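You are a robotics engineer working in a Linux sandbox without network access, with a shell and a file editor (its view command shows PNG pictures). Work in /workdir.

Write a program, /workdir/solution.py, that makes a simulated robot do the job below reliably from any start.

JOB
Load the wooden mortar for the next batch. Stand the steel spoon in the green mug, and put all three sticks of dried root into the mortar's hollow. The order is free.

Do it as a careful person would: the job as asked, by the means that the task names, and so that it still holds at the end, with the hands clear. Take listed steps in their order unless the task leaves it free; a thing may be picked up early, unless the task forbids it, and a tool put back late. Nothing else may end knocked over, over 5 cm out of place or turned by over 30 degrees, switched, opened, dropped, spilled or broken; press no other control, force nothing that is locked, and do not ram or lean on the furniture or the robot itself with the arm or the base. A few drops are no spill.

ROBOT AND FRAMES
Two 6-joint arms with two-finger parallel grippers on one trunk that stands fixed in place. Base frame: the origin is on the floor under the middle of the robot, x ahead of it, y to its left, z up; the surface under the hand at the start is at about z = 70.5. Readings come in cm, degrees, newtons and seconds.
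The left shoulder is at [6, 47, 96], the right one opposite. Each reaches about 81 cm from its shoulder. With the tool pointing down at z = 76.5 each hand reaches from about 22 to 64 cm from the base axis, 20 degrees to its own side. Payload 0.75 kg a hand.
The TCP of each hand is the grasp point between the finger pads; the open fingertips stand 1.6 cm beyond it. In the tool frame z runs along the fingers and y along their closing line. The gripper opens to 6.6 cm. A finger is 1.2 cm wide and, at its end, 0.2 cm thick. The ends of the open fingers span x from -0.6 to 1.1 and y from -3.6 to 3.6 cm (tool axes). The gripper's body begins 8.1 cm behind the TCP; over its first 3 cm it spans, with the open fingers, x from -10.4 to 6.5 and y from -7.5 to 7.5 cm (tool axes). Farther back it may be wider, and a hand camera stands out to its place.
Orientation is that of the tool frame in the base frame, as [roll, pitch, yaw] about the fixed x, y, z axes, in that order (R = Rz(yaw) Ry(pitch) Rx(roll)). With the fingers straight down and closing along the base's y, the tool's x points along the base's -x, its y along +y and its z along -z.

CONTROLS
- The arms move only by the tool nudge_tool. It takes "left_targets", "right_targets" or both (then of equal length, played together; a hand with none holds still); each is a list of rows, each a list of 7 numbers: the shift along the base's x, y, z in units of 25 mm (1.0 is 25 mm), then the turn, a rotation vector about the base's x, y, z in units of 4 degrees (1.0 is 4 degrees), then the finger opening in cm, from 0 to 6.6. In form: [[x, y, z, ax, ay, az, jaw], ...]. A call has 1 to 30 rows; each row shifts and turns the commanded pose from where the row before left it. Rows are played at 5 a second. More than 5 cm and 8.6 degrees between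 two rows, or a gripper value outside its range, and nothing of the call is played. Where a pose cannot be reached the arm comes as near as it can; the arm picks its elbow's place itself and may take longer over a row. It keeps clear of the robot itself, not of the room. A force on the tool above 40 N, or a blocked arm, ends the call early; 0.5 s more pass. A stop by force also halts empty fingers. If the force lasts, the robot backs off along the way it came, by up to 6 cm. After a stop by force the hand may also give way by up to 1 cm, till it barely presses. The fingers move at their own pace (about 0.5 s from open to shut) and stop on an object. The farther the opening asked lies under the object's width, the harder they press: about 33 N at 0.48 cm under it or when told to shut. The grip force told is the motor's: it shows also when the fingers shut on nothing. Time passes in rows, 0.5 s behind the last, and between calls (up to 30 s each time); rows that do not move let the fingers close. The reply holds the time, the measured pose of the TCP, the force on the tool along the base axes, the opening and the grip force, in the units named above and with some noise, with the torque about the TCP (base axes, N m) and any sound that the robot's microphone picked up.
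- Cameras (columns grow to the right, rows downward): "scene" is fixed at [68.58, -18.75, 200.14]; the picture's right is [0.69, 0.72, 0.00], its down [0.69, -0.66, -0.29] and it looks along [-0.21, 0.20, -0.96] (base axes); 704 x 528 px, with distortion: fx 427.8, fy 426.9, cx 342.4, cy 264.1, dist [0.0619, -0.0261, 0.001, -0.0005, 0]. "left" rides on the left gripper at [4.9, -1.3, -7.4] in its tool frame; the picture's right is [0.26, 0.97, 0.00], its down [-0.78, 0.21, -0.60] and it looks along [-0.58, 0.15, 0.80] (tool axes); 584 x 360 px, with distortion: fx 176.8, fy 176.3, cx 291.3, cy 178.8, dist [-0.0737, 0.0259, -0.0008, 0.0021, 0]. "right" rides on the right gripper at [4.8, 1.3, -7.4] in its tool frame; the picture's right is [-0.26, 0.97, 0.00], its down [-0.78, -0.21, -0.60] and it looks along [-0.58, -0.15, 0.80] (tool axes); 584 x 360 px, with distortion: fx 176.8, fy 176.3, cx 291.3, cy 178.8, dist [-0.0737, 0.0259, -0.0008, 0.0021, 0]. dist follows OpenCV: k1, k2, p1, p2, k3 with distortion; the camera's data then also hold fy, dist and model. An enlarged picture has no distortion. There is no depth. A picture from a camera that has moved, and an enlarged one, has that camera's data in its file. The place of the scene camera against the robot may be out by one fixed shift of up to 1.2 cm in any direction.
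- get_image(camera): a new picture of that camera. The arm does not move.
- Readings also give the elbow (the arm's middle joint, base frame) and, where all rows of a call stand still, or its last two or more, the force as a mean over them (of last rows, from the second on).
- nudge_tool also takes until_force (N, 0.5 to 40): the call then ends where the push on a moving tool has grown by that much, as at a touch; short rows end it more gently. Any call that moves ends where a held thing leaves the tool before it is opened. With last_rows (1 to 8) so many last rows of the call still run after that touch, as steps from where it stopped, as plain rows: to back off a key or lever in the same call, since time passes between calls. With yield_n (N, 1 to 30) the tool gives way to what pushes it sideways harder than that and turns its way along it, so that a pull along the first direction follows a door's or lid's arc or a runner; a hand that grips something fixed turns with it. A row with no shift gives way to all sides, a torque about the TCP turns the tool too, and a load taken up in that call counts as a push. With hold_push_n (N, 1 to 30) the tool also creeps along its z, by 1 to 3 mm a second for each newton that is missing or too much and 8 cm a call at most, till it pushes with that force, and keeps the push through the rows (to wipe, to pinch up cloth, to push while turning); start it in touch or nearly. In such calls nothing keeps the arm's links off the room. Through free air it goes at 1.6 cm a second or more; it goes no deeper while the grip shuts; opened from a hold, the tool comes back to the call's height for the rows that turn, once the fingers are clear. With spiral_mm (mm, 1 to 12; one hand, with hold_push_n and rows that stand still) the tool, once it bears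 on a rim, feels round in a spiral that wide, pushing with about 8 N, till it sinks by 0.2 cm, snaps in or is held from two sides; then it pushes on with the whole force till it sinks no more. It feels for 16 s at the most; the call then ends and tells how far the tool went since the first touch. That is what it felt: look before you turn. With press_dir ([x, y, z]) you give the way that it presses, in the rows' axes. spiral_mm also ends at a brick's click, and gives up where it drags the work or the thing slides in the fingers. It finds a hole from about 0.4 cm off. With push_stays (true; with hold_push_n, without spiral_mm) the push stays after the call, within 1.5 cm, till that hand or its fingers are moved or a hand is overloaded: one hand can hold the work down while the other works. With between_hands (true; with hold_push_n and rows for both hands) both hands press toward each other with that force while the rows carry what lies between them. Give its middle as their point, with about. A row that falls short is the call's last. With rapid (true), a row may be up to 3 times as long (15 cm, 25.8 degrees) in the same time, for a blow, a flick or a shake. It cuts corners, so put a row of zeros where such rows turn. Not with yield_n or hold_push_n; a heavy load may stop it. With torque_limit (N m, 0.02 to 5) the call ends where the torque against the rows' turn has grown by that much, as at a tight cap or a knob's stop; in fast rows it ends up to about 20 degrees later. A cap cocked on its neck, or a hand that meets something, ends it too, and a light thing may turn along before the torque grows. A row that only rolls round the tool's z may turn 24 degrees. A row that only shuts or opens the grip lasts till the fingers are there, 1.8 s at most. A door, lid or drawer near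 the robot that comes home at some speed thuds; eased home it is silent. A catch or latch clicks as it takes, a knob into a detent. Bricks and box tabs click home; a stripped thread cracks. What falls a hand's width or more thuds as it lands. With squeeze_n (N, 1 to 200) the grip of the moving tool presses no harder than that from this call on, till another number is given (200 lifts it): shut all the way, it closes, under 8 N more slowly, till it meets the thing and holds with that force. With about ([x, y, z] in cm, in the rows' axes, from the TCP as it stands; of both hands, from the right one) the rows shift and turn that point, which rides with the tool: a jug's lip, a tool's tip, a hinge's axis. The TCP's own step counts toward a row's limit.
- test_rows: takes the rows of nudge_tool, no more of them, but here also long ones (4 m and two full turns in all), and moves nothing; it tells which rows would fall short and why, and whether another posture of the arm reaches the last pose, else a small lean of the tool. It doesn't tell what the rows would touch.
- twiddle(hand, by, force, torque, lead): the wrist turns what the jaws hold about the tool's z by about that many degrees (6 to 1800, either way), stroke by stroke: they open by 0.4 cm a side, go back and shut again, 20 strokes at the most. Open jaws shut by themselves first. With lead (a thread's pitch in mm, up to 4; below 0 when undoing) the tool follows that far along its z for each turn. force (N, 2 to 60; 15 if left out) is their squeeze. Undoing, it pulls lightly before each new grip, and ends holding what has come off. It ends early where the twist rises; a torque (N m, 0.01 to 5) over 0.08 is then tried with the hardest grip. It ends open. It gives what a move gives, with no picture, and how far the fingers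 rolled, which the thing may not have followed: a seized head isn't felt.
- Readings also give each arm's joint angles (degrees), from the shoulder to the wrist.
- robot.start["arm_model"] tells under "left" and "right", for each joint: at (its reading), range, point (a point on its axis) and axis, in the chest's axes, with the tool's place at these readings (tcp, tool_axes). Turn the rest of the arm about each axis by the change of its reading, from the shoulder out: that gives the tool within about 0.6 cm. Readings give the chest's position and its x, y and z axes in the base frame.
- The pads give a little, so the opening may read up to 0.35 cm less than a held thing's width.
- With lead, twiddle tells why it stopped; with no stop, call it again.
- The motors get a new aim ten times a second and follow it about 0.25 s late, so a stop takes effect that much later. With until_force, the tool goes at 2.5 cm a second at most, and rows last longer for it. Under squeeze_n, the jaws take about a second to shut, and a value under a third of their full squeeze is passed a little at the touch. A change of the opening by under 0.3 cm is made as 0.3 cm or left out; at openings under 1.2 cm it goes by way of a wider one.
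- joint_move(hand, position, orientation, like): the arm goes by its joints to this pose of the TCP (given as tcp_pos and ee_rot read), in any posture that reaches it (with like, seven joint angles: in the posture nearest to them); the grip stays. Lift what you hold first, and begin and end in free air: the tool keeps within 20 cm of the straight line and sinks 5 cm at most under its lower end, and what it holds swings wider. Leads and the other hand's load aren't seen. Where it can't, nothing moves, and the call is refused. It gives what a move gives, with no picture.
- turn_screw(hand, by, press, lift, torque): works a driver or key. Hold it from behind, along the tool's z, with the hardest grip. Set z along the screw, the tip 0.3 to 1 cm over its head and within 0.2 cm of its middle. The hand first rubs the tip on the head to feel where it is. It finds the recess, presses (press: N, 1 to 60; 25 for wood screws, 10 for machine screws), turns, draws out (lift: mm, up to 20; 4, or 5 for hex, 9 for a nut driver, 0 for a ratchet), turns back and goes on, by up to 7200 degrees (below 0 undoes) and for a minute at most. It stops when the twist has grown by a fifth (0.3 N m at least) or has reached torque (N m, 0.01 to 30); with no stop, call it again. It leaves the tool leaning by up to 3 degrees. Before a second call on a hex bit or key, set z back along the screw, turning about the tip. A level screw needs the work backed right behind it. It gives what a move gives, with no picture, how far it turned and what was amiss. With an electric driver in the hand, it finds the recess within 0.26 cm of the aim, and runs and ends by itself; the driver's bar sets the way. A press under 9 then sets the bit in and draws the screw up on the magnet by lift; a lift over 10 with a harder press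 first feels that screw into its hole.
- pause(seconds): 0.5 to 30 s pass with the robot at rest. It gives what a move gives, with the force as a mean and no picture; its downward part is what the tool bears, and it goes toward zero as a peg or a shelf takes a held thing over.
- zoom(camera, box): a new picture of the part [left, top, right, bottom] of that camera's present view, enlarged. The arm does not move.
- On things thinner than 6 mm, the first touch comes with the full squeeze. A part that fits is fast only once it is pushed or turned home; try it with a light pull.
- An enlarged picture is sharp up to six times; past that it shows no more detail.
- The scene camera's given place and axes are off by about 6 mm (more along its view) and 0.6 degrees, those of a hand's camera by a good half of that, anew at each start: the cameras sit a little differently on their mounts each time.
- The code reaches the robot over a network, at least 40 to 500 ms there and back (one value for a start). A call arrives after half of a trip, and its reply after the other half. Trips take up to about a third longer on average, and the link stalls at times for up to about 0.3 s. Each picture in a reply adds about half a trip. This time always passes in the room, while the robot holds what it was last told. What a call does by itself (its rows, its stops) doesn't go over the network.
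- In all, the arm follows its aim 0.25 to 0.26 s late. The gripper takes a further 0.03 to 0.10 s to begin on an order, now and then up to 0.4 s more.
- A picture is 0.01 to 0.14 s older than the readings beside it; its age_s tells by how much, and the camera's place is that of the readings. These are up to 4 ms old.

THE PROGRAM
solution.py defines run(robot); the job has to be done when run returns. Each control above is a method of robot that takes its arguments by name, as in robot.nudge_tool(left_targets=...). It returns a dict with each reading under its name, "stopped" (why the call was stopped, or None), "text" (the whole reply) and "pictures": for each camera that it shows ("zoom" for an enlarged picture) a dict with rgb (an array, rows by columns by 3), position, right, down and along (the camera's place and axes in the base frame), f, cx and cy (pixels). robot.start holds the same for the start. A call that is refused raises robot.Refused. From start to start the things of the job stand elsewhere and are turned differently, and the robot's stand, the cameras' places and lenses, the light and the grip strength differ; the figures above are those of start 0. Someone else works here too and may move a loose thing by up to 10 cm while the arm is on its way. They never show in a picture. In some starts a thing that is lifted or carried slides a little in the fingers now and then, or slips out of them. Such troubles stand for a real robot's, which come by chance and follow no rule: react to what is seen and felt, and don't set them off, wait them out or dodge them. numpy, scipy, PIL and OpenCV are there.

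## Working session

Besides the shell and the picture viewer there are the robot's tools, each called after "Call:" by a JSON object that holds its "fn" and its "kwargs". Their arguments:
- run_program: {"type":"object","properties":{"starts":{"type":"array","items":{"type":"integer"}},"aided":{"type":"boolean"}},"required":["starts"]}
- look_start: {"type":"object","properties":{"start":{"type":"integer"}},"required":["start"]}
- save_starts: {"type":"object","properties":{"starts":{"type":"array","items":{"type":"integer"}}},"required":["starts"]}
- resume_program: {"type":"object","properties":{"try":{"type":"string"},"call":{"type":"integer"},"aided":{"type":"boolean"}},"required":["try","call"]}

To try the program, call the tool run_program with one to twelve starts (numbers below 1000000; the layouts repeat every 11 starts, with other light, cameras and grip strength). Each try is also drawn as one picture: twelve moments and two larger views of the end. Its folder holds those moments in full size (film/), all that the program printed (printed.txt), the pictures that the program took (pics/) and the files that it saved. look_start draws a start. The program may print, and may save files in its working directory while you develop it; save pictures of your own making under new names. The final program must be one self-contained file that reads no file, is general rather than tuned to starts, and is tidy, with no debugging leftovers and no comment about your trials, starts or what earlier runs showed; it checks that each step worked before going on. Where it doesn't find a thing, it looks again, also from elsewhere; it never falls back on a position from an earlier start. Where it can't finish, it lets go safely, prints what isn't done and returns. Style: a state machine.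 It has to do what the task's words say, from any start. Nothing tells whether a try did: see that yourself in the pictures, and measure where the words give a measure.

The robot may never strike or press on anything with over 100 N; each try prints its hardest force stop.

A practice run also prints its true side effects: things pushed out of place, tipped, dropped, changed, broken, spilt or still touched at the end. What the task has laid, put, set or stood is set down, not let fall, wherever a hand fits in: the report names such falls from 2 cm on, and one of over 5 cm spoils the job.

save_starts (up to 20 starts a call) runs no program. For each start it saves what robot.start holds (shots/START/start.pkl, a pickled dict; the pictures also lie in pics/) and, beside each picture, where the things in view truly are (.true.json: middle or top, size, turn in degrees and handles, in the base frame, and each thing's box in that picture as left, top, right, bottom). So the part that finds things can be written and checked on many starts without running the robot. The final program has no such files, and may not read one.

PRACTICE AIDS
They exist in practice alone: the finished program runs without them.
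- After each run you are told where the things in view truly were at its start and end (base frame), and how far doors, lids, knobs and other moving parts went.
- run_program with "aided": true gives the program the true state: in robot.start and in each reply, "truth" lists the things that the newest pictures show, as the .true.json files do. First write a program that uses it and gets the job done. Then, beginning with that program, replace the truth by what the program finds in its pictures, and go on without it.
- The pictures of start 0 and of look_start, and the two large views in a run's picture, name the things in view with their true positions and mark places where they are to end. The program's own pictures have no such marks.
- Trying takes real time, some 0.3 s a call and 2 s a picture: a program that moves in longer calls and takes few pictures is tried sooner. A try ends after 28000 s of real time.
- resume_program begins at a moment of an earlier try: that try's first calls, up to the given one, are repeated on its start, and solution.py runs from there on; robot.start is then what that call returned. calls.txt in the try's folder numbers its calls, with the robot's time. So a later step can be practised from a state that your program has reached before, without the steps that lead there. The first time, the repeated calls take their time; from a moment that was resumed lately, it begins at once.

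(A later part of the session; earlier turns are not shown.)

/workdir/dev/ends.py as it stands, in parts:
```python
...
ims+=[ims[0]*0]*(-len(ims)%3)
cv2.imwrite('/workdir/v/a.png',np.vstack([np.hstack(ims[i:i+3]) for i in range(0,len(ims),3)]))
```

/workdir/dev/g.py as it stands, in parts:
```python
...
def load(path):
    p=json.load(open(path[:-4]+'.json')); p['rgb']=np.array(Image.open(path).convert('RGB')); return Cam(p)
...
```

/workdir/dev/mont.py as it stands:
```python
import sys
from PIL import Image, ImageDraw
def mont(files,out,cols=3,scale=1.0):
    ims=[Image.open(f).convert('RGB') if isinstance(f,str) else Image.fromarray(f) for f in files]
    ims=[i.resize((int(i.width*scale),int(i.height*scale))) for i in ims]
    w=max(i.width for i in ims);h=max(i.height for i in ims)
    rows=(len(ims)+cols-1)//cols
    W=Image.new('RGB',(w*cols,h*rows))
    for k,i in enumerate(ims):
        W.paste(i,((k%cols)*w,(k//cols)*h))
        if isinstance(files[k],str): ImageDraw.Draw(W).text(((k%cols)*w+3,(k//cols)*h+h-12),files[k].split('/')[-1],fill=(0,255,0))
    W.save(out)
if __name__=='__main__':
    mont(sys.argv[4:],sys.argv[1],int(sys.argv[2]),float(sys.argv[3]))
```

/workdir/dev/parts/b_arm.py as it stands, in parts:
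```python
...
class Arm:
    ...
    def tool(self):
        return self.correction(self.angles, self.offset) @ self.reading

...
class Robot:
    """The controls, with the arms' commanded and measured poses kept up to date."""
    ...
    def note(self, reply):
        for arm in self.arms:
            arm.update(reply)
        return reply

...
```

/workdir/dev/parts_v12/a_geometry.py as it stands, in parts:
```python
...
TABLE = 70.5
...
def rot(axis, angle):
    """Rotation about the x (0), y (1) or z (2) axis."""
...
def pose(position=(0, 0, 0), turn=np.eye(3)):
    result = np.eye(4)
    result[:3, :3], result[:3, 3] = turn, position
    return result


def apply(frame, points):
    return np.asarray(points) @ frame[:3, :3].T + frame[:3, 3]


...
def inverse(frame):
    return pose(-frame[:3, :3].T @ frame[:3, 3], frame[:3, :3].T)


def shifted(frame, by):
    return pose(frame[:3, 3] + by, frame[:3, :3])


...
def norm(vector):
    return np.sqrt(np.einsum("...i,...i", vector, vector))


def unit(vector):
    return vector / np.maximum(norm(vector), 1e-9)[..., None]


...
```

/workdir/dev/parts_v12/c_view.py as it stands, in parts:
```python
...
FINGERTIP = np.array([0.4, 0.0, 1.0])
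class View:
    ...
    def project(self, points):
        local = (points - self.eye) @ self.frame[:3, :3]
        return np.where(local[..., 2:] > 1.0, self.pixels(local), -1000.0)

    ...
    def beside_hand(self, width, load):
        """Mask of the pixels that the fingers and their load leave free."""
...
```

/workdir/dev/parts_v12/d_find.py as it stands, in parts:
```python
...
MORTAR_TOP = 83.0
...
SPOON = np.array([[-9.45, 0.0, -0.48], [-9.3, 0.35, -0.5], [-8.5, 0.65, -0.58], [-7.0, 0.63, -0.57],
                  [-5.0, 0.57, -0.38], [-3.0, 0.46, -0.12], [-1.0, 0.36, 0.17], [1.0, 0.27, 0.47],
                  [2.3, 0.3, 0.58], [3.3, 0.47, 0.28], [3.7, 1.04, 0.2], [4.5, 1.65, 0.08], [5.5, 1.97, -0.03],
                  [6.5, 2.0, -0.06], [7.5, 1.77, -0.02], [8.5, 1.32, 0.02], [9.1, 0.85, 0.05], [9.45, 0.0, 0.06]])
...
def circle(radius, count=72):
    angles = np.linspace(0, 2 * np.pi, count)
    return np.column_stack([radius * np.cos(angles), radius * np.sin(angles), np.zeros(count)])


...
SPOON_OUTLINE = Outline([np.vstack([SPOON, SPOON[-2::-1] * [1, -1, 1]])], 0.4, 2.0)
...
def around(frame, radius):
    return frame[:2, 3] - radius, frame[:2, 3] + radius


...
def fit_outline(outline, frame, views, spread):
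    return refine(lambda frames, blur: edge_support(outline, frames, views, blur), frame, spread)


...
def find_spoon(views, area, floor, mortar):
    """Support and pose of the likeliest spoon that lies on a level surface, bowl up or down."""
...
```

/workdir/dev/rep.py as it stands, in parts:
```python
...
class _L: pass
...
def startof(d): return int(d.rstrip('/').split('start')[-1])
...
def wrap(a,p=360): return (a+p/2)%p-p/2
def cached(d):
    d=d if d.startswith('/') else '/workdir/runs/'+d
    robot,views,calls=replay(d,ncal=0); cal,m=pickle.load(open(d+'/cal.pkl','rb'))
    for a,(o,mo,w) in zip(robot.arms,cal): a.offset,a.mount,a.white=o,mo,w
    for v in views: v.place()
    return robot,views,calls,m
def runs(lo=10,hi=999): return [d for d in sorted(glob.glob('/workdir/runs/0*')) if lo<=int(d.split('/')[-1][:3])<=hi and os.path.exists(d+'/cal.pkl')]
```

```bash
cd /workdir; cat dev/parts/d_find.py
```

```text
# ------------------------------------------------------------------------------------ shapes

MORTAR_HALF = np.array([18.0, 11.6])
MORTAR_TOP = 83.0
HOLLOW, HOLLOW_DEPTH = 9.6, 8.3
MUG_RADIUS, MUG_TOP, MUG_FLOOR, MUG_HANDLE = 3.9, 80.0, 71.2, 7.7
STICK_HALF = np.array([4.9, 1.5, 1.15])
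LARGEST_PATCH = 130.0  # square cm; all the sticks together cover less
TUBS = ((10.6, 90.2), (16.5, 80.5))  # radius and height of the rims of the pail and the basin
# The spoon from the end of its handle to the tip of its bowl: station, half width, height.
SPOON = np.array([[-9.45, 0.0, -0.48], [-9.3, 0.35, -0.5], [-8.5, 0.65, -0.58], [-7.0, 0.63, -0.57],
                  [-5.0, 0.57, -0.38], [-3.0, 0.46, -0.12], [-1.0, 0.36, 0.17], [1.0, 0.27, 0.47],
                  [2.3, 0.3, 0.58], [3.3, 0.47, 0.28], [3.7, 1.04, 0.2], [4.5, 1.65, 0.08], [5.5, 1.97, -0.03],
                  [6.5, 2.0, -0.06], [7.5, 1.77, -0.02], [8.5, 1.32, 0.02], [9.1, 0.85, 0.05], [9.45, 0.0, 0.06]])
SPOON_ROLLS = (-14, 14, 180)  # it rests on either side of its bowl, or bowl down
SPOON_RISE, SPOON_SUPPORT, HANDLE_SUPPORT = 0.9, 0.5, 0.38


class Outline:
    """Evenly spaced points along lines; crosswise adds weight to the parts that run along y."""

    def __init__(self, lines, spacing, crosswise=0.0):
        points, along = [], []
        for line in lines:
            run = np.concatenate([[0.0], np.cumsum(norm(np.diff(line, axis=0)))])
            at = np.linspace(0, run[-1], round(run[-1] / spacing) + 1)
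            ends = np.column_stack([np.interp(at, run, values) for values in line.T])
            points.append((ends[1:] + ends[:-1]) / 2)
            along.append(unit(np.diff(ends, axis=0)))
        self.points, self.along = np.vstack(points), np.vstack(along)
        self.weight = 1 + crosswise * np.abs(self.along[:, 1])
        self.weight /= self.weight.sum()


def circle(radius, count=72):
    angles = np.linspace(0, 2 * np.pi, count)
    return np.column_stack([radius * np.cos(angles), radius * np.sin(angles), np.zeros(count)])


def rectangle(half):
    return np.array([[1, 1, 0], [-1, 1, 0], [-1, -1, 0], [1, -1, 0], [1, 1, 0]]) * [half[0], half[1], 0.0]


HOLLOW_OUTLINE = Outline([circle(HOLLOW)], 0.8)
BLOCK_OUTLINE = Outline([rectangle(MORTAR_HALF - [0.3, 0.5])], 1.0)
MUG_OUTLINE = Outline([circle(MUG_RADIUS - 0.1)], 0.5)
SPOON_OUTLINE = Outline([np.vstack([SPOON, SPOON[-2::-1] * [1, -1, 1]])], 0.4, 2.0)
HANDLE_OUTLINE = Outline([np.vstack([SPOON[7::-1], SPOON[1:8] * [1, -1, 1]])], 0.4, 2.0)


# ------------------------------------------------------------------------------------ finding

def edges(rgb, valid, blur=0.8):
    """Edges as complex numbers: twice the angle of the edge's normal, and a strength that levels off at 1."""
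    smooth = cv2.GaussianBlur(np.sqrt(rgb.astype(np.float32)), (0, 0), blur)
    slope = cv2.Sobel(smooth, -1, 1, 0, scale=0.125) + 1j * cv2.Sobel(smooth, -1, 0, 1, scale=0.125)
    doubled = (slope * slope).mean(axis=2)
    return doubled / (np.abs(doubled) + 0.04) * cv2.erode(valid.astype(np.uint8), np.ones((5, 5), np.uint8))


def tan(rgb, _valid):
    """1 for the colour of the roots, 0 for wood, steel, cloth and table."""
    r, g, b = np.moveaxis(rgb, -1, 0)
    warmth = np.minimum(r, 1.25 * g) - np.maximum(b, 2.5 * g - 1.6 * r)
    return np.clip(10 * warmth / (r + 40) - 0.9, 0, 1)


def green(rgb, _valid):
    r, g, b = np.moveaxis(rgb, -1, 0)
    return np.clip(8 * (g - np.maximum(r, b)) / (g + 25) - 0.4, 0, 1)


def red(rgb, _valid):
    r, g, b = np.moveaxis(rgb, -1, 0)
    return np.clip(8 * (r - 2 * np.maximum(g, b)) / (r + 40), 0, 1)


def bright(rgb, valid):
    """1 for what is as bright as a root against the dark hollow, 0 for the hollow and the powder in it."""
    light = rgb[..., 0] + rgb[..., 1] - 0.6 * rgb[..., 2]
    dark, brightest = np.percentile(light[valid] if valid.any() else light, [25, 96])
    return np.clip(5 * light / max(brightest, 5.2 * dark, 1.0) - 2.5, 0, 1)


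def sample(image, pixels, how=cv2.INTER_LINEAR):
    flat = pixels.reshape(-1, pixels.shape[-2], 2).astype(np.float32)
    return cv2.remap(image, flat, None, how).reshape(pixels.shape[:-1] + image.shape[2:])


def behind_mortar(mortar, eye, points):
    """Which of the points the mortar's wood hides from the eye."""
    local = inverse(mortar)
    start, ray = apply(local, eye), (points - eye) @ local[:3, :3].T + 1e-6
    low, high = np.append(-MORTAR_HALF, TABLE - MORTAR_TOP), np.append(MORTAR_HALF, -0.3)
    first, second = (low - start) / ray, (high - start) / ray
    enter, leave = np.minimum(first, second).max(-1), np.maximum(first, second).min(-1)
    in_hollow = (norm(start + enter[..., None] * ray) < HOLLOW - 0.5) & (norm(start + ray) < HOLLOW)
    return (enter < leave) & (enter < 1) & (leave > 0) & ~in_hollow


def around(frame, radius):
    return frame[:2, 3] - radius, frame[:2, 3] + radius


class Plane:
    """A level grid onto which pictures are drawn; columns run along x, rows along y."""

    def __init__(self, area, height, step):
        self.step = step
        x, y = np.meshgrid(*(np.arange(low, high, step) for low, high in zip(*area)))
        self.points = np.stack([x, y, np.full_like(x, height)], -1)

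    def fused(self, views, feature, mortar=None):
        """Mean of a feature over the pictures, and how much of a view of each cell they give."""
        total, seen = 0.0, 0.0
        for view in views:
            pixels = view.project(self.points)
            ray = view.eye - self.points
            steep = ray[..., 2] / norm(ray)
            valid = sample(view.free, pixels, cv2.INTER_NEAREST) > 0
            if mortar is not None:
                valid &= ~behind_mortar(mortar, view.eye, self.points)
            weight = valid * np.clip(2.5 * steep - 0.75, 0.0, 1.0)
            total = total + feature(sample(view.colours(), pixels), valid) * weight
            seen = seen + weight
        return total / np.maximum(seen, 0.3), seen

    def under_stick(self, frame, margin):
        return (np.abs(apply(inverse(frame), self.points)[..., :2]) < STICK_HALF[:2] + margin).all(-1)

    def peaks(self, scores, yaws, count, apart):
        """Best poses in a stack of score maps, one map for each yaw."""
        best, which, found = scores.max(axis=0), scores.argmax(axis=0), []
        for _ in range(count):
            cell = np.unravel_index(best.argmax(), best.shape)
            found.append((float(best[cell]), pose(self.points[cell], rot(2, yaws[which[cell]]))))
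            best[norm(self.points - self.points[cell]) < apart] = -1e3
        return found

    def outline_scores(self, field, outline, yaws):
        """How well the edges follow an outline, for each place and yaw."""
        half = math.ceil(norm(outline.points).max() / self.step) + 1
        parts = [cv2.GaussianBlur(part.astype(np.float32), (0, 0), 1.0) for part in (field.real, field.imag)]
        scores = []
        for yaw in yaws:
            points, along = outline.points @ rot(2, yaw).T, outline.along @ rot(2, yaw).T
            cells = np.round(points[:, :2] / self.step).astype(int) + half
            kernel = np.zeros((2 * half + 1,) * 2, np.complex64)
            np.add.at(kernel, (cells[:, 1], cells[:, 0]), -(along[:, 0] + 1j * along[:, 1])**2 * outline.weight)
            scores.append(sum(cv2.filter2D(part, -1, np.ascontiguousarray(weights), borderType=cv2.BORDER_CONSTANT)
                              for part, weights in zip(parts, (kernel.real, kernel.imag))))
        return np.array(scores)

    def bar_scores(self, field, seen, yaws, in_view=0.8):
        """How much fuller a stick's footprint is than the band around it, for each place and yaw."""
        half = math.ceil(7.0 / self.step)
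        cells = np.stack(np.meshgrid(*[np.arange(-half, half + 1) * self.step] * 2), -1)
        seen = np.clip(seen / 0.3, 0, 1).astype(np.float32)

        def mean(mask, least):
            kernel = (mask / mask.sum()).astype(np.float32)
            total, share = (cv2.filter2D(part, -1, kernel, borderType=cv2.BORDER_CONSTANT)
                            for part in (field.astype(np.float32), seen))
            return total / np.maximum(share, least)

        scores = []
        for yaw in yaws:
            gap = (np.abs(cells @ rot(2, yaw)[:2, :2]) - STICK_HALF[:2]).max(-1)
            band = np.clip(gap / 0.4, 0, 1) * np.clip((1.4 - gap) / 0.4, 0, 1)
            scores.append(mean(np.clip(0.5 - gap / 0.4, 0, 1), in_view) - mean(band, 0.6))
        return np.array(scores)


def edge_support(outline, frames, views, blur):
    """For each pose, the mean strength of the edges that lie along the outline in the pictures."""
    points = spread_out(frames, outline.points)
    along = outline.along @ frames[0, :3, :3].T
    total, seen = 0.0, 0.0
    for view in views:
        first = view.project(points[0])
        visible = sample(view.free, first, cv2.INTER_NEAREST) * outline.weight
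        if visible.sum() > 0.2:
            dx, dy = unit(view.project(points[0] + 0.05 * along) - first).T
            wanted = np.column_stack([dy * dy - dx * dx, -2 * dx * dy]) * visible[:, None]
            total = total + (sample(view.edges(blur), view.project(points)) * wanted).sum(axis=(1, 2))
            seen += visible.sum()
    return total / max(seen, 0.45) + np.zeros(len(frames))


def refine(score, frame, spread, rounds=10, count=90):
    """The pose near frame with the best score; spread gives the shifts and turns to try, in its own axes."""
    random = np.random.default_rng(0)
    free = np.flatnonzero(spread)
    scale = np.array(spread, float)[free]
    mean, cover = np.zeros(len(free)), np.eye(len(free))
    for done in np.linspace(0, 1, rounds):
        tries = np.vstack([mean, random.multivariate_normal(mean, cover, count)])
        steps = np.zeros((len(tries), 6))
        steps[:, free] = tries * scale
        frames = np.tile(np.eye(4), (len(tries), 1, 1))
        frames[:, :3, :3], frames[:, :3, 3] = turn_of(steps[:, 3:]), steps[:, :3]
        frames = frame @ frames
        scores = score(frames, 2.0 if done < 0.35 else 0.7)
        elite = tries[np.argsort(-scores + 0.002 * (tries**2).sum(1))[:count // 6]]
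        mean, cover = elite.mean(axis=0), 0.3 * cover + 0.8 * np.atleast_2d(np.cov(elite.T))
    return float(scores[0]), frames[0]


def fit_outline(outline, frame, views, spread):
    return refine(lambda frames, blur: edge_support(outline, frames, views, blur), frame, spread)


def find_ring(views, outline, area, height, step):
    """Support and pose of the likeliest level rings of that size, the best first."""
    plane = Plane(area, height, step)
    scores = plane.outline_scores(plane.fused(views, edges)[0], outline, [0.0])
    return sorted((fit_outline(outline, frame, views, (step, step, 0.3 * (len(views) > 2), 0, 0, 0))
                   for _, frame in plane.peaks(scores, [0.0], 3, 2.0)), key=lambda fit: -fit[0])


def find_mortar(views, area, known=None):
    """The middle of the mortar's top, with x along the block; a known mortar that has not moved keeps its yaw."""
    support, hollow = find_ring(views, HOLLOW_OUTLINE, area, MORTAR_TOP - 0.4, 0.25)[0]
    dbg('hollow', support, hollow[:3, 3])
    if support < 0.45:
        return None
    centre = np.append(hollow[:2, 3], MORTAR_TOP)
    if known is not None and norm(centre - known[:3, 3]) < 1.5:
        return pose(centre, known[:3, :3])
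    plane, yaws = Plane(around(hollow, 24), MORTAR_TOP - 0.4, 0.25), np.arange(0, 180, 3.0)
    scores = plane.outline_scores(plane.fused(views, edges)[0], BLOCK_OUTLINE, yaws)
    block = plane.peaks(scores - (norm(plane.points - centre) > 1.5), yaws, 1, 1.0)[0][1]
    return pose(centre, fit_outline(BLOCK_OUTLINE, block, views, (0.3, 0.3, 0, 0, 0, 2))[1][:3, :3])


def balance_colours(arm, views, mortar):
    """Set the camera's gains so that the mortar's bare wood looks grey."""
    points = apply(mortar, [(x, y, 0) for x in (-16, -14, -12, 12, 14, 16) for y in range(-8, 9, 2)])
    colours = []
    for view in views:
        pixels = view.project(points[None])
        if view.arm is arm:
            colours += list(sample(view.rgb, pixels)[sample(view.free, pixels, cv2.INTER_NEAREST) > 0])
    if len(colours) > 20:
        colours = np.array(colours, np.float32) + 1
        arm.white = 160 / np.median(colours[:, 1]) * np.median(colours[:, 1:2] / colours, axis=0)


def find_mug(views, area):
    """The middle of the mug's rim, with x toward the handle."""
    for support, rim in find_ring(views, MUG_OUTLINE, area, MUG_TOP, 0.2):
        plane = Plane(around(rim, 9), MUG_TOP - 2.5, 0.25)
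        glaze = ndimage.gaussian_filter(plane.fused(views, green)[0], 2)
        away = (plane.points - rim[:3, 3])[..., :2]
        dbg('mug', support, rim[:3, 3], glaze.sum() * plane.step**2)
        if support > 0.5 and glaze.sum() * plane.step**2 > 2.0:
            handle = np.argmax(glaze * (np.abs(norm(away) - MUG_HANDLE + 1.2) < 0.5))
            return pose(np.append(rim[:2, 3], MUG_TOP), rot(2, heading(away.reshape(-1, 2)[handle])))
    return None


def mug_is_gone(view, mug):
    """Whether a picture from close by shows that the mug's rim is not at its place. The fingers may hide it."""
    in_view = sample(view.free, view.project(apply(mug, MUG_OUTLINE.points)), cv2.INTER_NEAREST).mean()
    support, rim = fit_outline(MUG_OUTLINE, mug, [view], (0.5, 0.5, 0.3, 0, 0, 0))
    dbg('rim', support, in_view, (rim - mug)[:3, 3])
    return in_view > 0.45 and (support < 0.45 or norm((rim - mug)[:2, 3]) > 2.0)


def find_tubs(views):
    """Rim and radius of the pail and the basin that stand behind the work."""
    tubs = []
    for radius, height in TUBS:
        support, rim = find_ring(views, Outline([circle(radius)], 1.0), ((30, -85), (105, 85)), height, 0.5)[0]
        if support > 0.45:
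            tubs.append((rim[:3, 3], radius))
    return tubs


def find_spoon(views, area, floor, mortar):
    """Support and pose of the likeliest spoon that lies on a level surface, bowl up or down."""
    plane, yaws = Plane(area, floor + SPOON_RISE, 0.2), np.arange(0, 360, 3.0)
    scores = plane.outline_scores(plane.fused(views, edges, mortar)[0], SPOON_OUTLINE, yaws)
    fits = []
    for _, frame in plane.peaks(scores, yaws, 3, 2.0):
        clear = [view for view in views if behind_mortar(mortar, view.eye, apply(frame, SPOON)).mean() < 0.35]
        spread = (0.4, 0.3, 0.4, 5, 4, 2) if len(clear) > 1 else (0.4, 0.3, 0, 5, 0, 2)
        fits += [fit_outline(SPOON_OUTLINE, frame @ pose(turn=rot(0, roll)), clear, spread) for roll in SPOON_ROLLS]
    dbg('spoon', floor, np.array([fit[0] for fit in fits]))
    return max(fits, key=lambda fit: fit[0])


def find_sticks(views, area, floor, mortar):
    """Poses of the sticks that lie on the table, or on the mortar's top, the clearest first."""
    plane, yaws = Plane(area, floor + 1.5, 0.2), np.arange(0, 180, 4.0)
    field, seen = plane.fused(views, tan, mortar if floor == TABLE else None)
    if floor == TABLE:
        # The brush is tan as well, but it has a red tip.
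        patches = ndimage.label(field > 0.4)[0]
        painted = ndimage.binary_dilation(ndimage.binary_erosion(plane.fused(views, red)[0] > 0.5), iterations=6)
        large = np.flatnonzero(np.bincount(patches.ravel()) * plane.step**2 > LARGEST_PATCH)
        field[np.isin(patches, [*patches[painted], *large]) & (patches > 0)] = 0
    else:
        local = apply(inverse(mortar), plane.points)[..., :2]
        field *= (np.abs(local) < MORTAR_HALF + 3).all(-1) & (norm(local) > HOLLOW - 1)
    found = []
    while len(found) < 3:
        score, frame = plane.peaks(plane.bar_scores(field, seen, yaws), yaws, 1, 1.0)[0]
        dbg('stick', floor, score, frame[:2, 3], heading(frame[:, 0]))
        if score < 0.5:
            break
        found.append(shifted(frame, UP * (STICK_HALF[2] - 1.5)))
        field[plane.under_stick(frame, 0.6)] = 0
    return found


def likeliest(outline, views, groups):
    """Support and pose of the best fit near any of many poses; those within a group are turned alike."""
    frames = np.concatenate(groups)
    rough = np.concatenate([edge_support(outline, group, views, 2.0) for group in groups])
    fits = [fit_outline(outline, frames[index], views, (0.4, 0.4, 0.4, 12, 3, 3)) for index in np.argsort(-rough)[:4]]
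    dbg('leaning', np.array([fit[0] for fit in fits]))
    return max(fits, key=lambda fit: fit[0])


def find_spoon_in_hollow(views, mortar):
    """Support and pose of the likeliest spoon that has one end in the hollow and leans on its rim."""
    rims = [(math.sqrt(HOLLOW**2 - y**2), y, 0.3) for y in np.arange(-6.0, 6.1, 0.5)]
    groups, turns = [], [pose(turn=rot(2, end) @ rot(0, face)) for end in (0, 180) for face in (0, 180)]
    for slope in range(22, 50, 5):
        sine, cosine = math.sin(math.radians(slope)), math.cos(math.radians(slope))
        inside = [min(2 * rim[0] * cosine, HOLLOW_DEPTH / sine) for rim in rims]
        frames = np.array([pose(rim, rot(1, -slope)) @ pose((SPOON[-1, 0] - length, 0, 0))
                           for rim, length in zip(rims, inside)])
        groups += [mortar @ pose(turn=rot(2, yaw)) @ frames @ turn for yaw in range(0, 360, 5) for turn in turns]
    return likeliest(SPOON_OUTLINE, sorted(views, key=lambda view: unit(mortar[:3, 3] - view.eye)[2])[:6], groups)


def spoons_in_mug(mug, yaws, leans, spins):
    """Poses of the spoon with its bowl's tip on the mug's floor and its handle leaning toward the rim."""
    floor = np.append(mug[:2, 3], MUG_FLOOR)
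    tips = [pose((4.2 * math.tan(math.radians(lean)), 0, 0), rot(1, 90 - lean) @ rot(0, spin))
            for lean in leans for spin in spins]
    return np.array([pose(floor, rot(2, yaw)) @ tip @ pose((-SPOON[-1, 0], 0, 0)) for yaw in yaws for tip in tips])


def spoon_stands(views, mug):
    """Whether the spoon's handle sticks out of the mug, with its face or its edge against the rim."""
    guesses = (spoons_in_mug(mug, range(0, 360, 6), leans, spins)
               for leans, spins in (((24, 30, 36), (0, 180)), ((14, 21, 28, 35), (90, 270))))
    return any(likeliest(HANDLE_OUTLINE, views, frames[:, None])[0] > HANDLE_SUPPORT for frames in guesses)


def find_laid_stick(views, mortar, known):
    """Pose of a stick in the hollow, other than the known ones, or None. There the sticks are the brightest things."""
    best, yaws = (0.0, None), np.arange(0, 180, 4.0)
    for height in (76.8, 78.2, 79.6):
        plane = Plane(around(mortar, HOLLOW + 2), height, 0.2)
        field, seen = plane.fused(views, bright, mortar)
        for frame in known:
            hidden = plane.under_stick(frame, 0.4)
            field[hidden] = seen[hidden] = 0
        best = max(best, plane.peaks(plane.bar_scores(field, seen, yaws, 0.6), yaws, 1, 1.0)[0], key=lambda fit: fit[0])
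    dbg('laid', best[0], best[1] is not None and (best[1][:3, 3], heading(best[1][:, 0])))
    return best[1] if best[0] > 0.35 else None


def stick_is_laid(views, mortar, frame):
    plane = Plane(around(mortar, HOLLOW + 2), frame[2, 3] + STICK_HALF[2], 0.2)
    dbg('still laid', plane.fused(views, bright, mortar)[0][plane.under_stick(frame, 0.0)].mean())
    return plane.fused(views, bright, mortar)[0][plane.under_stick(frame, 0.0)].mean() > 0.25
```

```bash
cd /workdir; cat > dev/t47.py <<'E'
# in-hand pivot and slide of the spoon, from the truth
exec(open('/workdir/dev/rep.py').read())
dbg=lambda *a:None
out=[]
for d in runs(10,99):
    calls=pickle.load(open(d+'/log.pkl','rb')); l=_L(); l.start=calls[0][2]; robot=Robot(l)
    cal,m=pickle.load(open(d+'/cal.pkl','rb'))
    for a,(o,mo,w) in zip(robot.arms,cal): a.offset=o
    ep=None; last=None
    for n,(name,kw,r) in enumerate(calls[1:],1):
        if 'left_tcp_pos' in r: robot.note(r)
        S=[t for t in r.get('truth') or [] if 'spoon' in t['name']]
        def state(a,t):
            c=np.array(t['centre']); ax=unit(c-np.array(t['handles'][0]))
            loc=ax@a.tool[:3,:3]; p=apply(inverse(a.tool),c)
            return loc,p
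        if name=='nudge_tool':
            for a in robot.arms:
                rows=kw.get(a.name+'_targets')
                if not rows: continue
                if ep is None and rows[0][6]==0 and 0.05<a.width<1.4 and last and norm(np.array(last['centre'])-a.tool[:3,3])<9:
                    ep=dict(run=d[-13:].split('/')[-1],arm=a,n=n,w=a.width,ref=state(a,last),log=[])
                elif ep and ep['arm'] is a and (rows[0][6]>0 or a.width<0.05):
                    out.append(ep); ep=None
        if S:
            last=S[0]
            if ep and n>ep['n']:
                loc,p=state(ep['arm'],last); r0,p0=ep['ref']
                piv=wrap(math.degrees(math.atan2(loc[2],abs(loc[0]))-math.atan2(r0[2],abs(r0[0]))))
                ep['log'].append((n,name=='get_image',piv,p@loc-p0@r0,math.degrees(math.asin(loc[1])-math.asin(r0[1])),ep['arm'].width))
pickle.dump([{k:(v.name if k=='arm' else v) for k,v in e.items()} for e in out],open('/workdir/dev/pivots.pkl','wb'))
out=[e for e in out if len(e['log'])>2]
print(len(out))
mx=np.array([max(abs(x[2]) for x in e['log']) for e in out]); print(np.percentile(mx,[10,50,80,90,95]))
for e in out:
    if max(abs(x[2]) for x in e['log'])>7 or max(abs(x[3]) for x in e['log'])>1.2:
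        print(e['run'],e['n'],'w',e['w'],'p',e['ref'][1],' '.join('%s%d/%.1f'%('*'*x[1],x[2],x[3]) for x in e['log'][:10]))
E
OMP_NUM_THREADS=1 python3 dev/t47.py
```

```text
129
[ 1.42  2.52  5.87  8.62 23.22]
012_start48 31 w 0.77 p [2.44 0.02 1.37] 0/0.0 15/0.3 *15/0.3 23/0.2 23/0.2 10/0.1 8/0.1 7/0.1 *7/0.1
013_start60 29 w 0.14 p [ 2.06 -0.13  1.86] -9/-0.2 -10/-0.5 *-10/-0.5
013_start60 97 w 0.7 p [-0.63 -0.02  1.82] 0/-0.0 18/0.5 *18/0.5 23/0.5 22/0.4 8/0.1 5/0.1 *5/0.1 6/0.1 14/0.3
014_start65 29 w 0.78 p [2.32 0.01 1.52] -1/-0.0 14/0.2 *15/0.3 20/0.1 18/0.1 23/0.1 7/-0.1 7/-0.1 *7/-0.1
017_start56 30 w 0.78 p [ 1.36 -0.19  1.22] -2/-0.1 -2/-0.1 *-2/-0.1 0/-0.1 *-2/-0.2 0/-0.1 *0/-0.1 7/0.7 *6/0.7 6/0.7
018_start48 30 w 0.16 p [ 2.19 -0.43  1.31] 16/0.3 19/0.3 19/0.4 9/0.2 9/0.1 17/0.3 *17/0.3 18/0.2 15/0.1 11/0.1
018_start56 30 w 0.17 p [ 1.35 -0.41  1.24] -5/-0.1 52/1.5 49/1.4 -3/0.0 -1/0.1 8/0.8 *10/0.9 17/1.3 15/1.2 7/1.0
018_start60 30 w 0.14 p [ 1.83 -0.46  1.88] -7/0.1 -2/0.0 0/0.1 2/0.2 4/0.1 11/-0.2 *11/-0.2 12/0.0 9/-0.1 7/-0.1
018_start65 30 w 0.17 p [ 2.27 -0.12  1.26] -3/-0.1 -3/-0.2 1/-0.1 1/-0.1 5/-0.0 7/0.0 10/0.1 14/0.1 17/0.2 17/0.2
019_start46 69 w 0.78 p [-1.14 -0.56  1.51] 0/-0.0 4/0.3 4/0.4 *4/0.4 4/0.4 2/0.4 4/-0.1 *4/-0.1 3/-0.1 4/-0.1
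019_start53 68 w 0.83 p [ 3.27 -0.98  1.66] -1/0.1 3/0.2 16/0.4 3/0.1 6/0.1 19/0.5 *19/0.5 25/0.3 23/0.3 44/0.3
020_start77 30 w 0.76 p [2.07 0.16 1.44] -2/-0.1 6/0.3 *6/0.2 7/-0.3 5/-0.4 5/-0.5 6/-0.4 *6/-0.4
020_start82 30 w 0.78 p [2.63 0.17 1.33] 0/-0.1 6/-0.3 *6/-0.3 7/-0.4 7/-0.4 8/-0.3 7/-0.4 7/-0.4 *7/-0.4
022_start81 66 w 0.14 p [ 2.27 -0.09  1.11] 3/-0.3 39/0.5 -1/-0.4 -6/-0.4 -3/-0.3 13/0.4 *13/0.4 27/0.6 27/0.6 37/0.6
023_start76 70 w 0.74 p [1.73 0.12 1.3 ] -1/0.2 0/0.3 0/0.3 *0/0.3 0/0.4 0/0.4 5/0.4 8/0.5 7/0.5 *7/0.5
023_start79 77 w 0.78 p [2.41 0.28 2.18] -1/-0.2 4/-1.2 *4/-1.2 7/-0.7 8/-0.7 8/-0.8 7/-0.8 6/-0.8 *6/-0.8
023_start85 68 w 0.8 p [3.31 0.17 0.49] -7/-0.2 0/-0.1 14/0.0 0/-0.2
026_start91 71 w 0.17 p [ 1.72 -0.21  2.48] 0/0.1 1/0.1 8/0.2 7/0.2
028_start81 32 w 0.79 p [ 2.53 -0.1   1.68] -2/-0.1 -2/-0.1 7/-0.6 *7/-0.6 7/-0.3 7/-0.2 4/-0.3 7/-0.2 *6/-0.3
028_start82 30 w 0.17 p [ 2.46 -0.23  1.36] -7/-0.1 -5/-0.2 -6/-0.6 -6/-0.5
029_start69 31 w 1.01 p [ 4.1  -1.06  3.86] 12/0.2 24/0.8 *24/0.8 23/0.8 23/0.8 23/0.8 28/0.9 30/0.8 *30/0.8
```

```bash
cd /workdir; cat > dev/t48.py <<'E'
# cache pictures with the spoon in hand
exec(open('/workdir/dev/rep.py').read())
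dbg=lambda *a:None
eps=pickle.load(open('/workdir/dev/pivots.pkl','rb'))
data=[]
for e in eps:
    if not any(x[1] for x in e['log']) or e['w']<0.45: continue
    robot,views,calls,m=cached(e['run'])
    arm=getattr(robot,e['arm'])
    hv=[v for v in views if v.n<e['n'] and v.arm is arm][-1]
    t=[t for t in hv.truth if 'spoon' in t['name']]
    if not t: continue
    floor=MORTAR_TOP if t[0]['centre'][2]>80 else TABLE
    robot.note(calls[e['n']][2]); tool=arm.tool
    sup,frame=find_spoon([hv],around(tool,16),floor,m)
    tip=apply(inverse(frame),apply(tool,FINGERTIP))
    line=apply(frame,[tip[0],0,np.interp(tip[0],SPOON[:,0],SPOON[:,2])])
    across=tool[:3,1]*(tool[:3,1]@(line-apply(tool,FINGERTIP)))
    hold=inverse(frame)@shifted(tool,across)
    ax=inverse(hold)[:3,0]
    if sup<0.5 or ax@e['ref'][0]<0.95: print('skip',e['run'],sup); continue
    for x in e['log']:
        if x[1]:
            v=[v for v in views if v.n==x[0]][0]
            if v.arm is not arm: continue
            k=x[0]-1
            while 'left_tcp_pos' not in calls[k][2]: k-=1
            robot.note(calls[k][2]); v.truth=None; v.edge_maps={}
            a=copy.copy(arm); a.view=None; v=copy.copy(v); v.arm=a
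            data.append(dict(run=e['run'],n=x[0],view=v,tool=arm.tool,hold=hold,piv=x[2],slide=x[3],first=x is [y for y in e['log'] if y[1]][0]))
print(len(data))
import __main__
pickle.dump(data,open('/workdir/dev/inhand.pkl','wb'))
E
time OMP_NUM_THREADS=1 timeout 550 python3 dev/t48.py; ls -la dev/inhand.pkl
```

```text
skip 017_start41 0.3827032050930812
skip 028_start69 0.5349002632374326
250
-rw-r--r-- 1 agent agent 210755407 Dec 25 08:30 dev/inhand.pkl
real	1m0.571s
user	0m59.486s
sys	0m0.804s
```

```bash
cd /workdir; cat > dev/t49.py <<'E'
exec(open('/workdir/dev/rep.py').read())
dbg=lambda *a:None
data=pickle.load(open('/workdir/dev/inhand.pkl','rb'))
def bare(v):
    v=copy.copy(v); v.free=v.beside_hand(v.width,None); v.edge_maps={}; return v
def guesses(tool,hold,angles,slides):
    return np.array([tool@pose(FINGERTIP,rot(1,-a))@pose(-FINGERTIP)@inverse(hold)@pose((s,0,0)) for a in angles for s in slides])
ims=[]
sel=[e for e in data if abs(e['piv'])>7]+data[::14]
for e in sel[:24]:
    v=bare(e['view']); im=v.rgb.copy()
    for a,c in((0,(255,0,0)),(e['piv'],(0,255,0))):
        for p in v.project(apply(guesses(e['tool'],e['hold'],[a],[0])[0],SPOON_OUTLINE.points)): cv2.circle(im,tuple(map(int,np.round(p))),0,c,-1)
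    im=im[:240,170:400].copy(); cv2.putText(im,'%s:%d %d'%(e['run'][1:3]+e['run'][9:],e['n'],e['piv']),(2,232),0,0.45,(255,255,0),1); ims.append(im)
rows=[np.hstack(ims[i:i+6]) for i in range(0,len(ims)-5,6)]
cv2.imwrite('/workdir/v/a.png',np.vstack(rows)[...,::-1])
E
OMP_NUM_THREADS=1 python3 dev/t49.py
```

```text
(no output)
```

View /workdir/v/a.png

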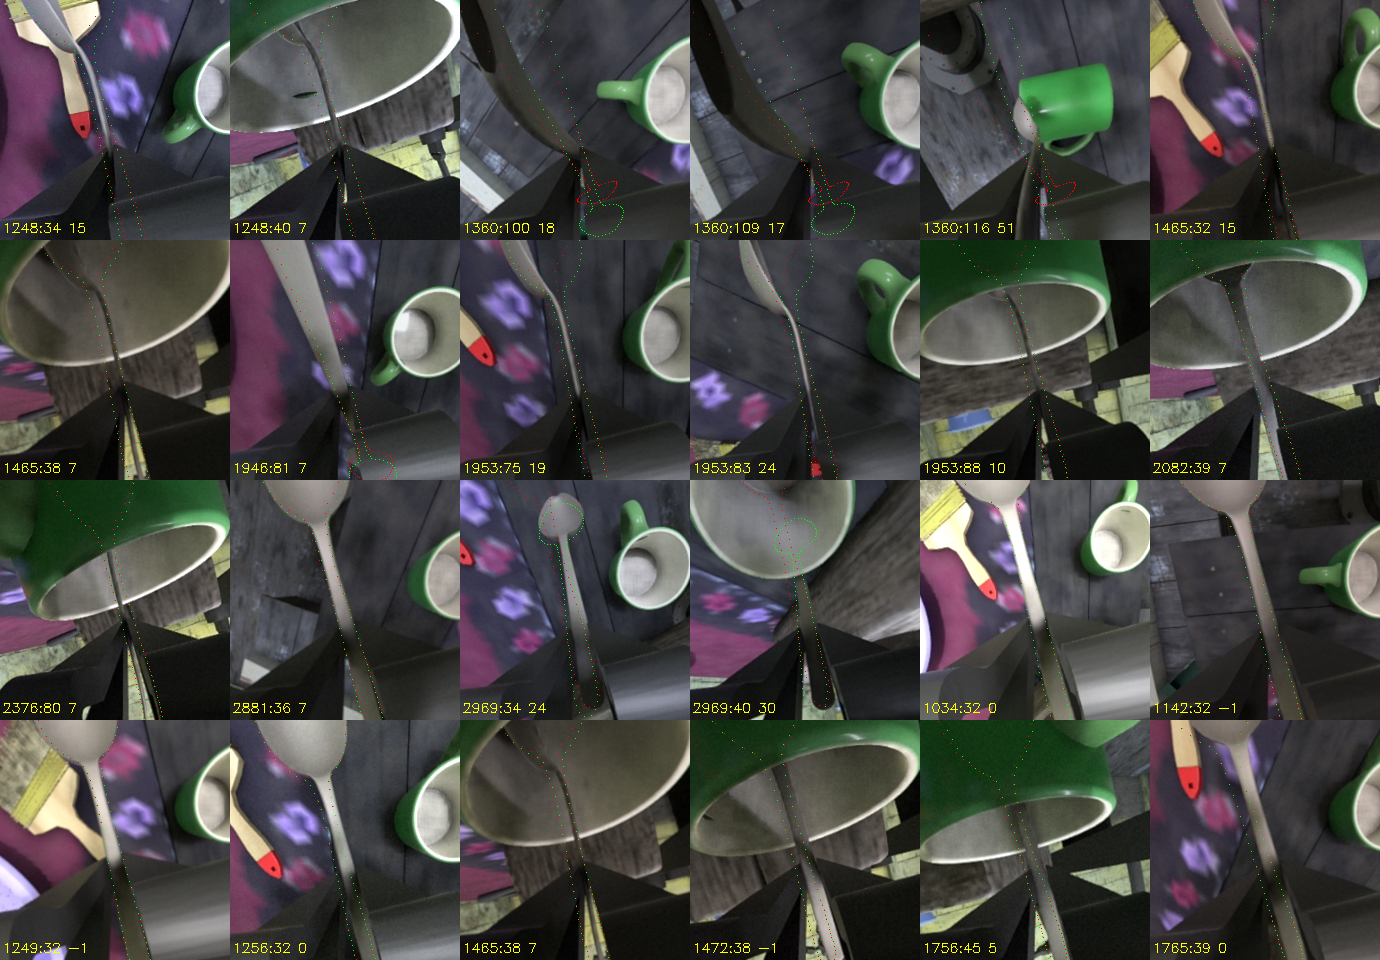

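```bash
cd /workdir; cat > dev/t50.py <<'E'
exec(open('/workdir/dev/rep.py').read())
dbg=lambda *a:None
data=[e for e in pickle.load(open('/workdir/dev/inhand.pkl','rb')) if e['view'].width>0.45]
def bare(v):
    v=copy.copy(v); v.free=v.beside_hand(v.width,None); v.edge_maps={}; return v
A=np.arange(-16,49,8.0)
res=[]
t0=time.time()
for e in data:
    if not e['first']: continue
    v=bare(e['view']); tool,hold=e['tool'],e['hold']
    fits=[fit_outline(SPOON_OUTLINE,tool@pose(FINGERTIP,rot(1,-a))@pose(-FINGERTIP)@inverse(hold),[v],(0.3,0.15,0.1,6,1.5,2)) for a in A]
    s=np.array([f[0] for f in fits]); k=s.argmax()
    tip=lambda F:apply(F,SPOON[-1])
    nominal=tool@inverse(hold)
    res.append((e['run'],e['n'],e['piv'],A[k],s,norm(tip(fits[k][1])-tip(nominal))))
print(time.time()-t0,len(res))
for r in res:
    if abs(r[3]-r[2])>8 or abs(r[2])>7 or r[4][2]<0.45: print(r[0],r[1],'%.0f %.0f'%(r[2],r[3]),r[4],'%.1f'%r[5])
print(np.percentile([r[4][2] for r in res],[0,5,20,50]),np.percentile([r[4].max()-r[4][2] for r in res],[50,80,90,95,99,100]))
E
OMP_NUM_THREADS=1 python3 dev/t50.py
```

```text
9.554964065551758 114
010_start34 32 -1 8 [0.4  0.46 0.55 0.59 0.53 0.54 0.49 0.3  0.12] 1.8
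010_start35 32 -1 16 [0.51 0.6  0.61 0.65 0.65 0.64 0.22 0.25 0.23] 3.3
010_start39 32 -0 24 [0.43 0.52 0.59 0.59 0.61 0.61 0.12 0.29 0.35] 4.8
011_start34 32 -1 16 [0.37 0.43 0.51 0.58 0.6  0.38 0.3  0.28 0.27] 3.2
011_start40 32 -2 16 [0.   0.39 0.49 0.51 0.53 0.41 0.34 0.29 0.34] 3.2
011_start41 34 -1 8 [0.52 0.6  0.69 0.71 0.67 0.21 0.37 0.39 0.14] 1.7
011_start42 32 -1 16 [0.43 0.5  0.59 0.63 0.67 0.4  0.33 0.22 0.15] 3.1
011_start44 32 -1 8 [0.5  0.62 0.71 0.74 0.69 0.32 0.24 0.14 0.29] 1.2
012_start46 32 -1 16 [0.44 0.53 0.58 0.59 0.6  0.6  0.19 0.2  0.34] 3.3
012_start49 32 -2 16 [0.51 0.55 0.61 0.67 0.67 0.06 0.2  0.26 0.19] 3.1
012_start50 32 -2 16 [0.47 0.61 0.62 0.64 0.64 0.63 0.3  0.27 0.33] 3.2
012_start51 32 -3 8 [0.45 0.52 0.61 0.64 0.25 0.28 0.23 0.25 0.37] 1.7
012_start52 33 -2 8 [0.62 0.72 0.77 0.83 0.46 0.28 0.24 0.21 0.08] 1.9
012_start53 32 -1 8 [0.56 0.66 0.73 0.74 0.73 0.41 0.28 0.22 0.21] 1.5
012_start55 32 -2 24 [0.46 0.57 0.62 0.68 0.68 0.68 0.26 0.24 0.31] 5.2
013_start57 32 -1 16 [0.37 0.42 0.45 0.49 0.51 0.47 0.22 0.29 0.3 ] 3.4
013_start58 33 -0 8 [0.53 0.58 0.62 0.69 0.4  0.25 0.25 0.15 0.09] 2.0
013_start61 32 -0 24 [0.44 0.59 0.6  0.6  0.63 0.64 0.49 0.15 0.21] 4.5
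013_start62 32 -1 8 [0.46 0.55 0.62 0.63 0.63 0.27 0.21 0.22 0.43] 1.5
013_start64 32 -1 16 [0.53 0.61 0.66 0.68 0.69 0.65 0.34 0.25 0.21] 3.3
014_start66 32 -1 16 [0.5  0.62 0.68 0.69 0.69 0.36 0.22 0.28 0.35] 2.9
014_start67 32 -1 16 [0.47 0.59 0.6  0.64 0.66 0.45 0.3  0.26 0.25] 3.1
014_start68 32 -0 24 [0.44 0.51 0.57 0.59 0.58 0.59 0.42 0.21 0.17] 4.6
014_start70 32 -0 16 [0.   0.39 0.42 0.45 0.48 0.45 0.31 0.25 0.3 ] 3.2
014_start72 32 -2 16 [0.17 0.46 0.5  0.56 0.59 0.38 0.32 0.22 0.34] 3.0
014_start73 32 1 16 [0.37 0.53 0.65 0.65 0.68 0.32 0.23 0.25 0.44] 3.5
014_start74 33 -1 8 [0.52 0.58 0.67 0.68 0.37 0.3  0.37 0.32 0.17] 1.5
017_start48 36 -2 16 [0.43 0.5  0.54 0.59 0.61 0.42 0.42 0.45 0.31] 3.4
017_start56 33 -2 8 [0.49 0.57 0.62 0.63 0.63 0.61 0.55 0.22 0.25] 1.7
017_start60 33 -1 8 [0.13 0.42 0.47 0.5  0.47 0.46 0.24 0.22 0.27] 1.8
017_start61 33 -2 16 [0.48 0.58 0.65 0.67 0.67 0.65 0.38 0.26 0.37] 3.0
017_start65 33 1 24 [0.15 0.38 0.49 0.54 0.58 0.58 0.35 0.32 0.31] 4.7
017_start67 33 -1 8 [0.53 0.62 0.67 0.7  0.69 0.57 0.21 0.22 0.2 ] 1.6
018_start61 32 -3 24 [0.48 0.53 0.6  0.61 0.62 0.63 0.44 0.14 0.2 ] 4.8
019_start44 67 3 16 [0.46 0.57 0.65 0.66 0.67 0.64 0.45 0.41 0.19] 3.4
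019_start45 68 -1 8 [0.57 0.65 0.7  0.74 0.69 0.26 0.22 0.14 0.1 ] 1.6
019_start46 73 5 8 [0.   0.   0.   0.34 0.32 0.28 0.25 0.24 0.23] 1.4
019_start54 33 -1 16 [0.41 0.51 0.57 0.61 0.62 0.6  0.33 0.21 0.1 ] 3.3
020_start75 33 0 24 [0.37 0.45 0.51 0.59 0.61 0.63 0.39 0.22 0.19] 5.0
020_start78 33 -3 24 [0.37 0.44 0.49 0.57 0.57 0.58 0.3  0.16 0.2 ] 4.6
020_start81 34 -0 24 [0.47 0.53 0.56 0.63 0.67 0.68 0.3  0.26 0.27] 4.8
020_start82 33 7 24 [0.47 0.47 0.55 0.62 0.67 0.69 0.27 0.24 0.23] 4.7
020_start83 33 -2 16 [0.48 0.54 0.6  0.64 0.65 0.59 0.25 0.25 0.32] 3.4
020_start84 33 -2 16 [0.45 0.54 0.59 0.62 0.63 0.63 0.39 0.17 0.22] 3.1
021_start77 33 -0 16 [0.45 0.55 0.62 0.63 0.65 0.64 0.57 0.16 0.27] 3.2
021_start82 33 1 16 [0.44 0.48 0.54 0.59 0.64 0.35 0.28 0.28 0.28] 3.4
021_start84 33 0 16 [0.44 0.55 0.61 0.61 0.63 0.61 0.42 0.15 0.23] 3.2
022_start77 70 5 -8 [0.24 0.28 0.12 0.1  0.13 0.17 0.12 0.15 0.15] 1.9
022_start85 104 1 8 [0.15 0.2  0.24 0.3  0.24 0.25 0.25 0.19 0.05] 1.4
023_start76 74 1 16 [0.63 0.66 0.72 0.7  0.74 0.72 0.52 0.2  0.2 ] 2.9
023_start78 72 5 16 [0.37 0.53 0.61 0.64 0.69 0.62 0.29 0.25 0.14] 3.7
023_start84 72 0 -8 [0.58 0.6  0.6  0.58 0.56 0.38 0.32 0.29 0.33] 1.5
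024_start77 68 3 16 [0.49 0.55 0.59 0.64 0.67 0.64 0.61 0.27 0.27] 3.3
024_start78 72 3 16 [0.56 0.68 0.75 0.77 0.78 0.28 0.22 0.22 0.1 ] 3.4
024_start79 87 1 32 [0.26 0.33 0.4  0.46 0.5  0.49 0.52 0.5  0.25] 7.0
025_start65 33 1 16 [ 0.44  0.56  0.62  0.63  0.67  0.47  0.42  0.23 -0.03] 3.0
025_start66 33 -0 16 [0.51 0.59 0.65 0.69 0.72 0.7  0.37 0.28 0.28] 3.4
025_start67 33 -2 16 [0.48 0.5  0.56 0.62 0.63 0.62 0.46 0.23 0.33] 2.9
025_start68 33 -0 24 [0.4  0.5  0.54 0.58 0.58 0.6  0.41 0.22 0.16] 4.8
025_start70 36 -2 8 [0.37 0.43 0.61 0.62 0.61 0.5  0.39 0.28 0.19] 2.2
025_start71 34 1 16 [0.56 0.6  0.66 0.7  0.71 0.62 0.31 0.25 0.26] 3.5
026_start89 33 -1 24 [0.42 0.56 0.65 0.65 0.65 0.66 0.57 0.4  0.21] 4.9
026_start90 33 -1 8 [0.4  0.6  0.64 0.64 0.61 0.26 0.17 0.27 0.23] 1.4
026_start92 36 1 16 [0.52 0.6  0.67 0.72 0.72 0.47 0.21 0.29 0.15] 3.6
026_start93 34 4 16 [0.41 0.48 0.56 0.6  0.65 0.62 0.42 0.22 0.23] 3.3
026_start94 33 3 24 [0.17 0.29 0.59 0.62 0.66 0.67 0.33 0.28 0.26] 4.5
026_start95 33 0 24 [0.47 0.48 0.56 0.58 0.57 0.61 0.36 0.21 0.27] 5.2
026_start96 33 -2 16 [0.43 0.52 0.56 0.54 0.62 0.36 0.35 0.3  0.32] 3.2
026_start97 69 1 16 [0.24 0.36 0.37 0.42 0.45 0.38 0.21 0.22 0.19] 3.3
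026_start98 33 3 16 [0.4  0.5  0.58 0.65 0.67 0.66 0.41 0.31 0.25] 3.4
028_start103 33 -2 8 [0.53 0.59 0.69 0.71 0.62 0.38 0.33 0.19 0.18] 1.3
028_start65 33 1 16 [0.46 0.49 0.55 0.61 0.66 0.61 0.42 0.36 0.22] 3.2
028_start77 33 -0 16 [0.44 0.53 0.61 0.66 0.66 0.65 0.32 0.2  0.24] 3.1
028_start78 33 -3 16 [0.37 0.46 0.51 0.56 0.6  0.58 0.28 0.13 0.2 ] 3.3
028_start81 36 7 24 [0.44 0.49 0.62 0.69 0.7  0.73 0.43 0.28 0.27] 5.3
029_start103 34 -0 8 [0.36 0.48 0.55 0.57 0.56 0.47 0.26 0.24 0.18] 1.6
029_start69 34 25 24 [0.21 0.23 0.3  0.29 0.55 0.81 0.32 0.28 0.08] 5.9
029_start70 182 2 0 [0.25 0.25 0.27 0.25 0.22 0.19 0.12 0.07 0.14] 0.5
029_start77 33 -1 16 [0.46 0.54 0.61 0.65 0.67 0.67 0.45 0.15 0.29] 3.3
029_start78 33 -1 16 [0.33 0.41 0.48 0.52 0.57 0.53 0.31 0.21 0.16] 3.5
029_start81 33 4 16 [0.46 0.54 0.58 0.66 0.71 0.7  0.34 0.24 0.27] 3.2
029_start82 34 2 16 [0.45 0.56 0.6  0.69 0.74 0.72 0.32 0.26 0.23] 3.4
[0.   0.39 0.55 0.61] [0.04 0.08 0.11 0.12 0.31 0.52]
```

```bash
cd /workdir; cat > dev/t51.py <<'E'
exec(open('/workdir/dev/rep.py').read())
data=[e for e in pickle.load(open('/workdir/dev/inhand.pkl','rb')) if e['first']]
import collections
by=collections.defaultdict(list)
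for e in data:
    st=apply(e['hold'],FINGERTIP)[0]; ax=inverse(e['hold'])[:3,0]
    by[(round(st),ax[0]>0)].append('%s/%d(%.0f%s)'%(e['run'][1:3],startof(e['run'])%11,e['piv'],'E' if e['view'].width<0.45 else ''))
for k in sorted(by): print(k,len(by[k]),' '.join(by[k][:30]))
E
OMP_NUM_THREADS=1 python3 dev/t51.py
```

```text
(-5, np.True_) 3 25/3(-2) 29/3(25) 29/3(6)
(-3, np.True_) 3 19/5(1) 19/9(20E) 24/2(1)
(-2, np.False_) 2 13/5(19E) 19/2(5)
(-2, np.True_) 109 10/1(-1) 10/2(-1) 10/5(-2) 10/6(-0) 11/1(-1) 11/7(-2) 11/8(-1) 11/9(-1) 11/10(1) 11/0(-1) 12/1(1) 12/2(-1) 12/3(-3) 12/4(15E) 12/5(-2) 12/6(-2) 12/7(-3) 12/8(-2) 12/9(-1) 12/10(0) 12/0(-2) 12/1(1) 13/2(-1) 13/3(-0) 13/6(-0) 13/7(-1) 13/9(-1) 14/10(16E) 14/0(-1) 14/1(-1)
(-1, np.False_) 1 22/0(5)
```

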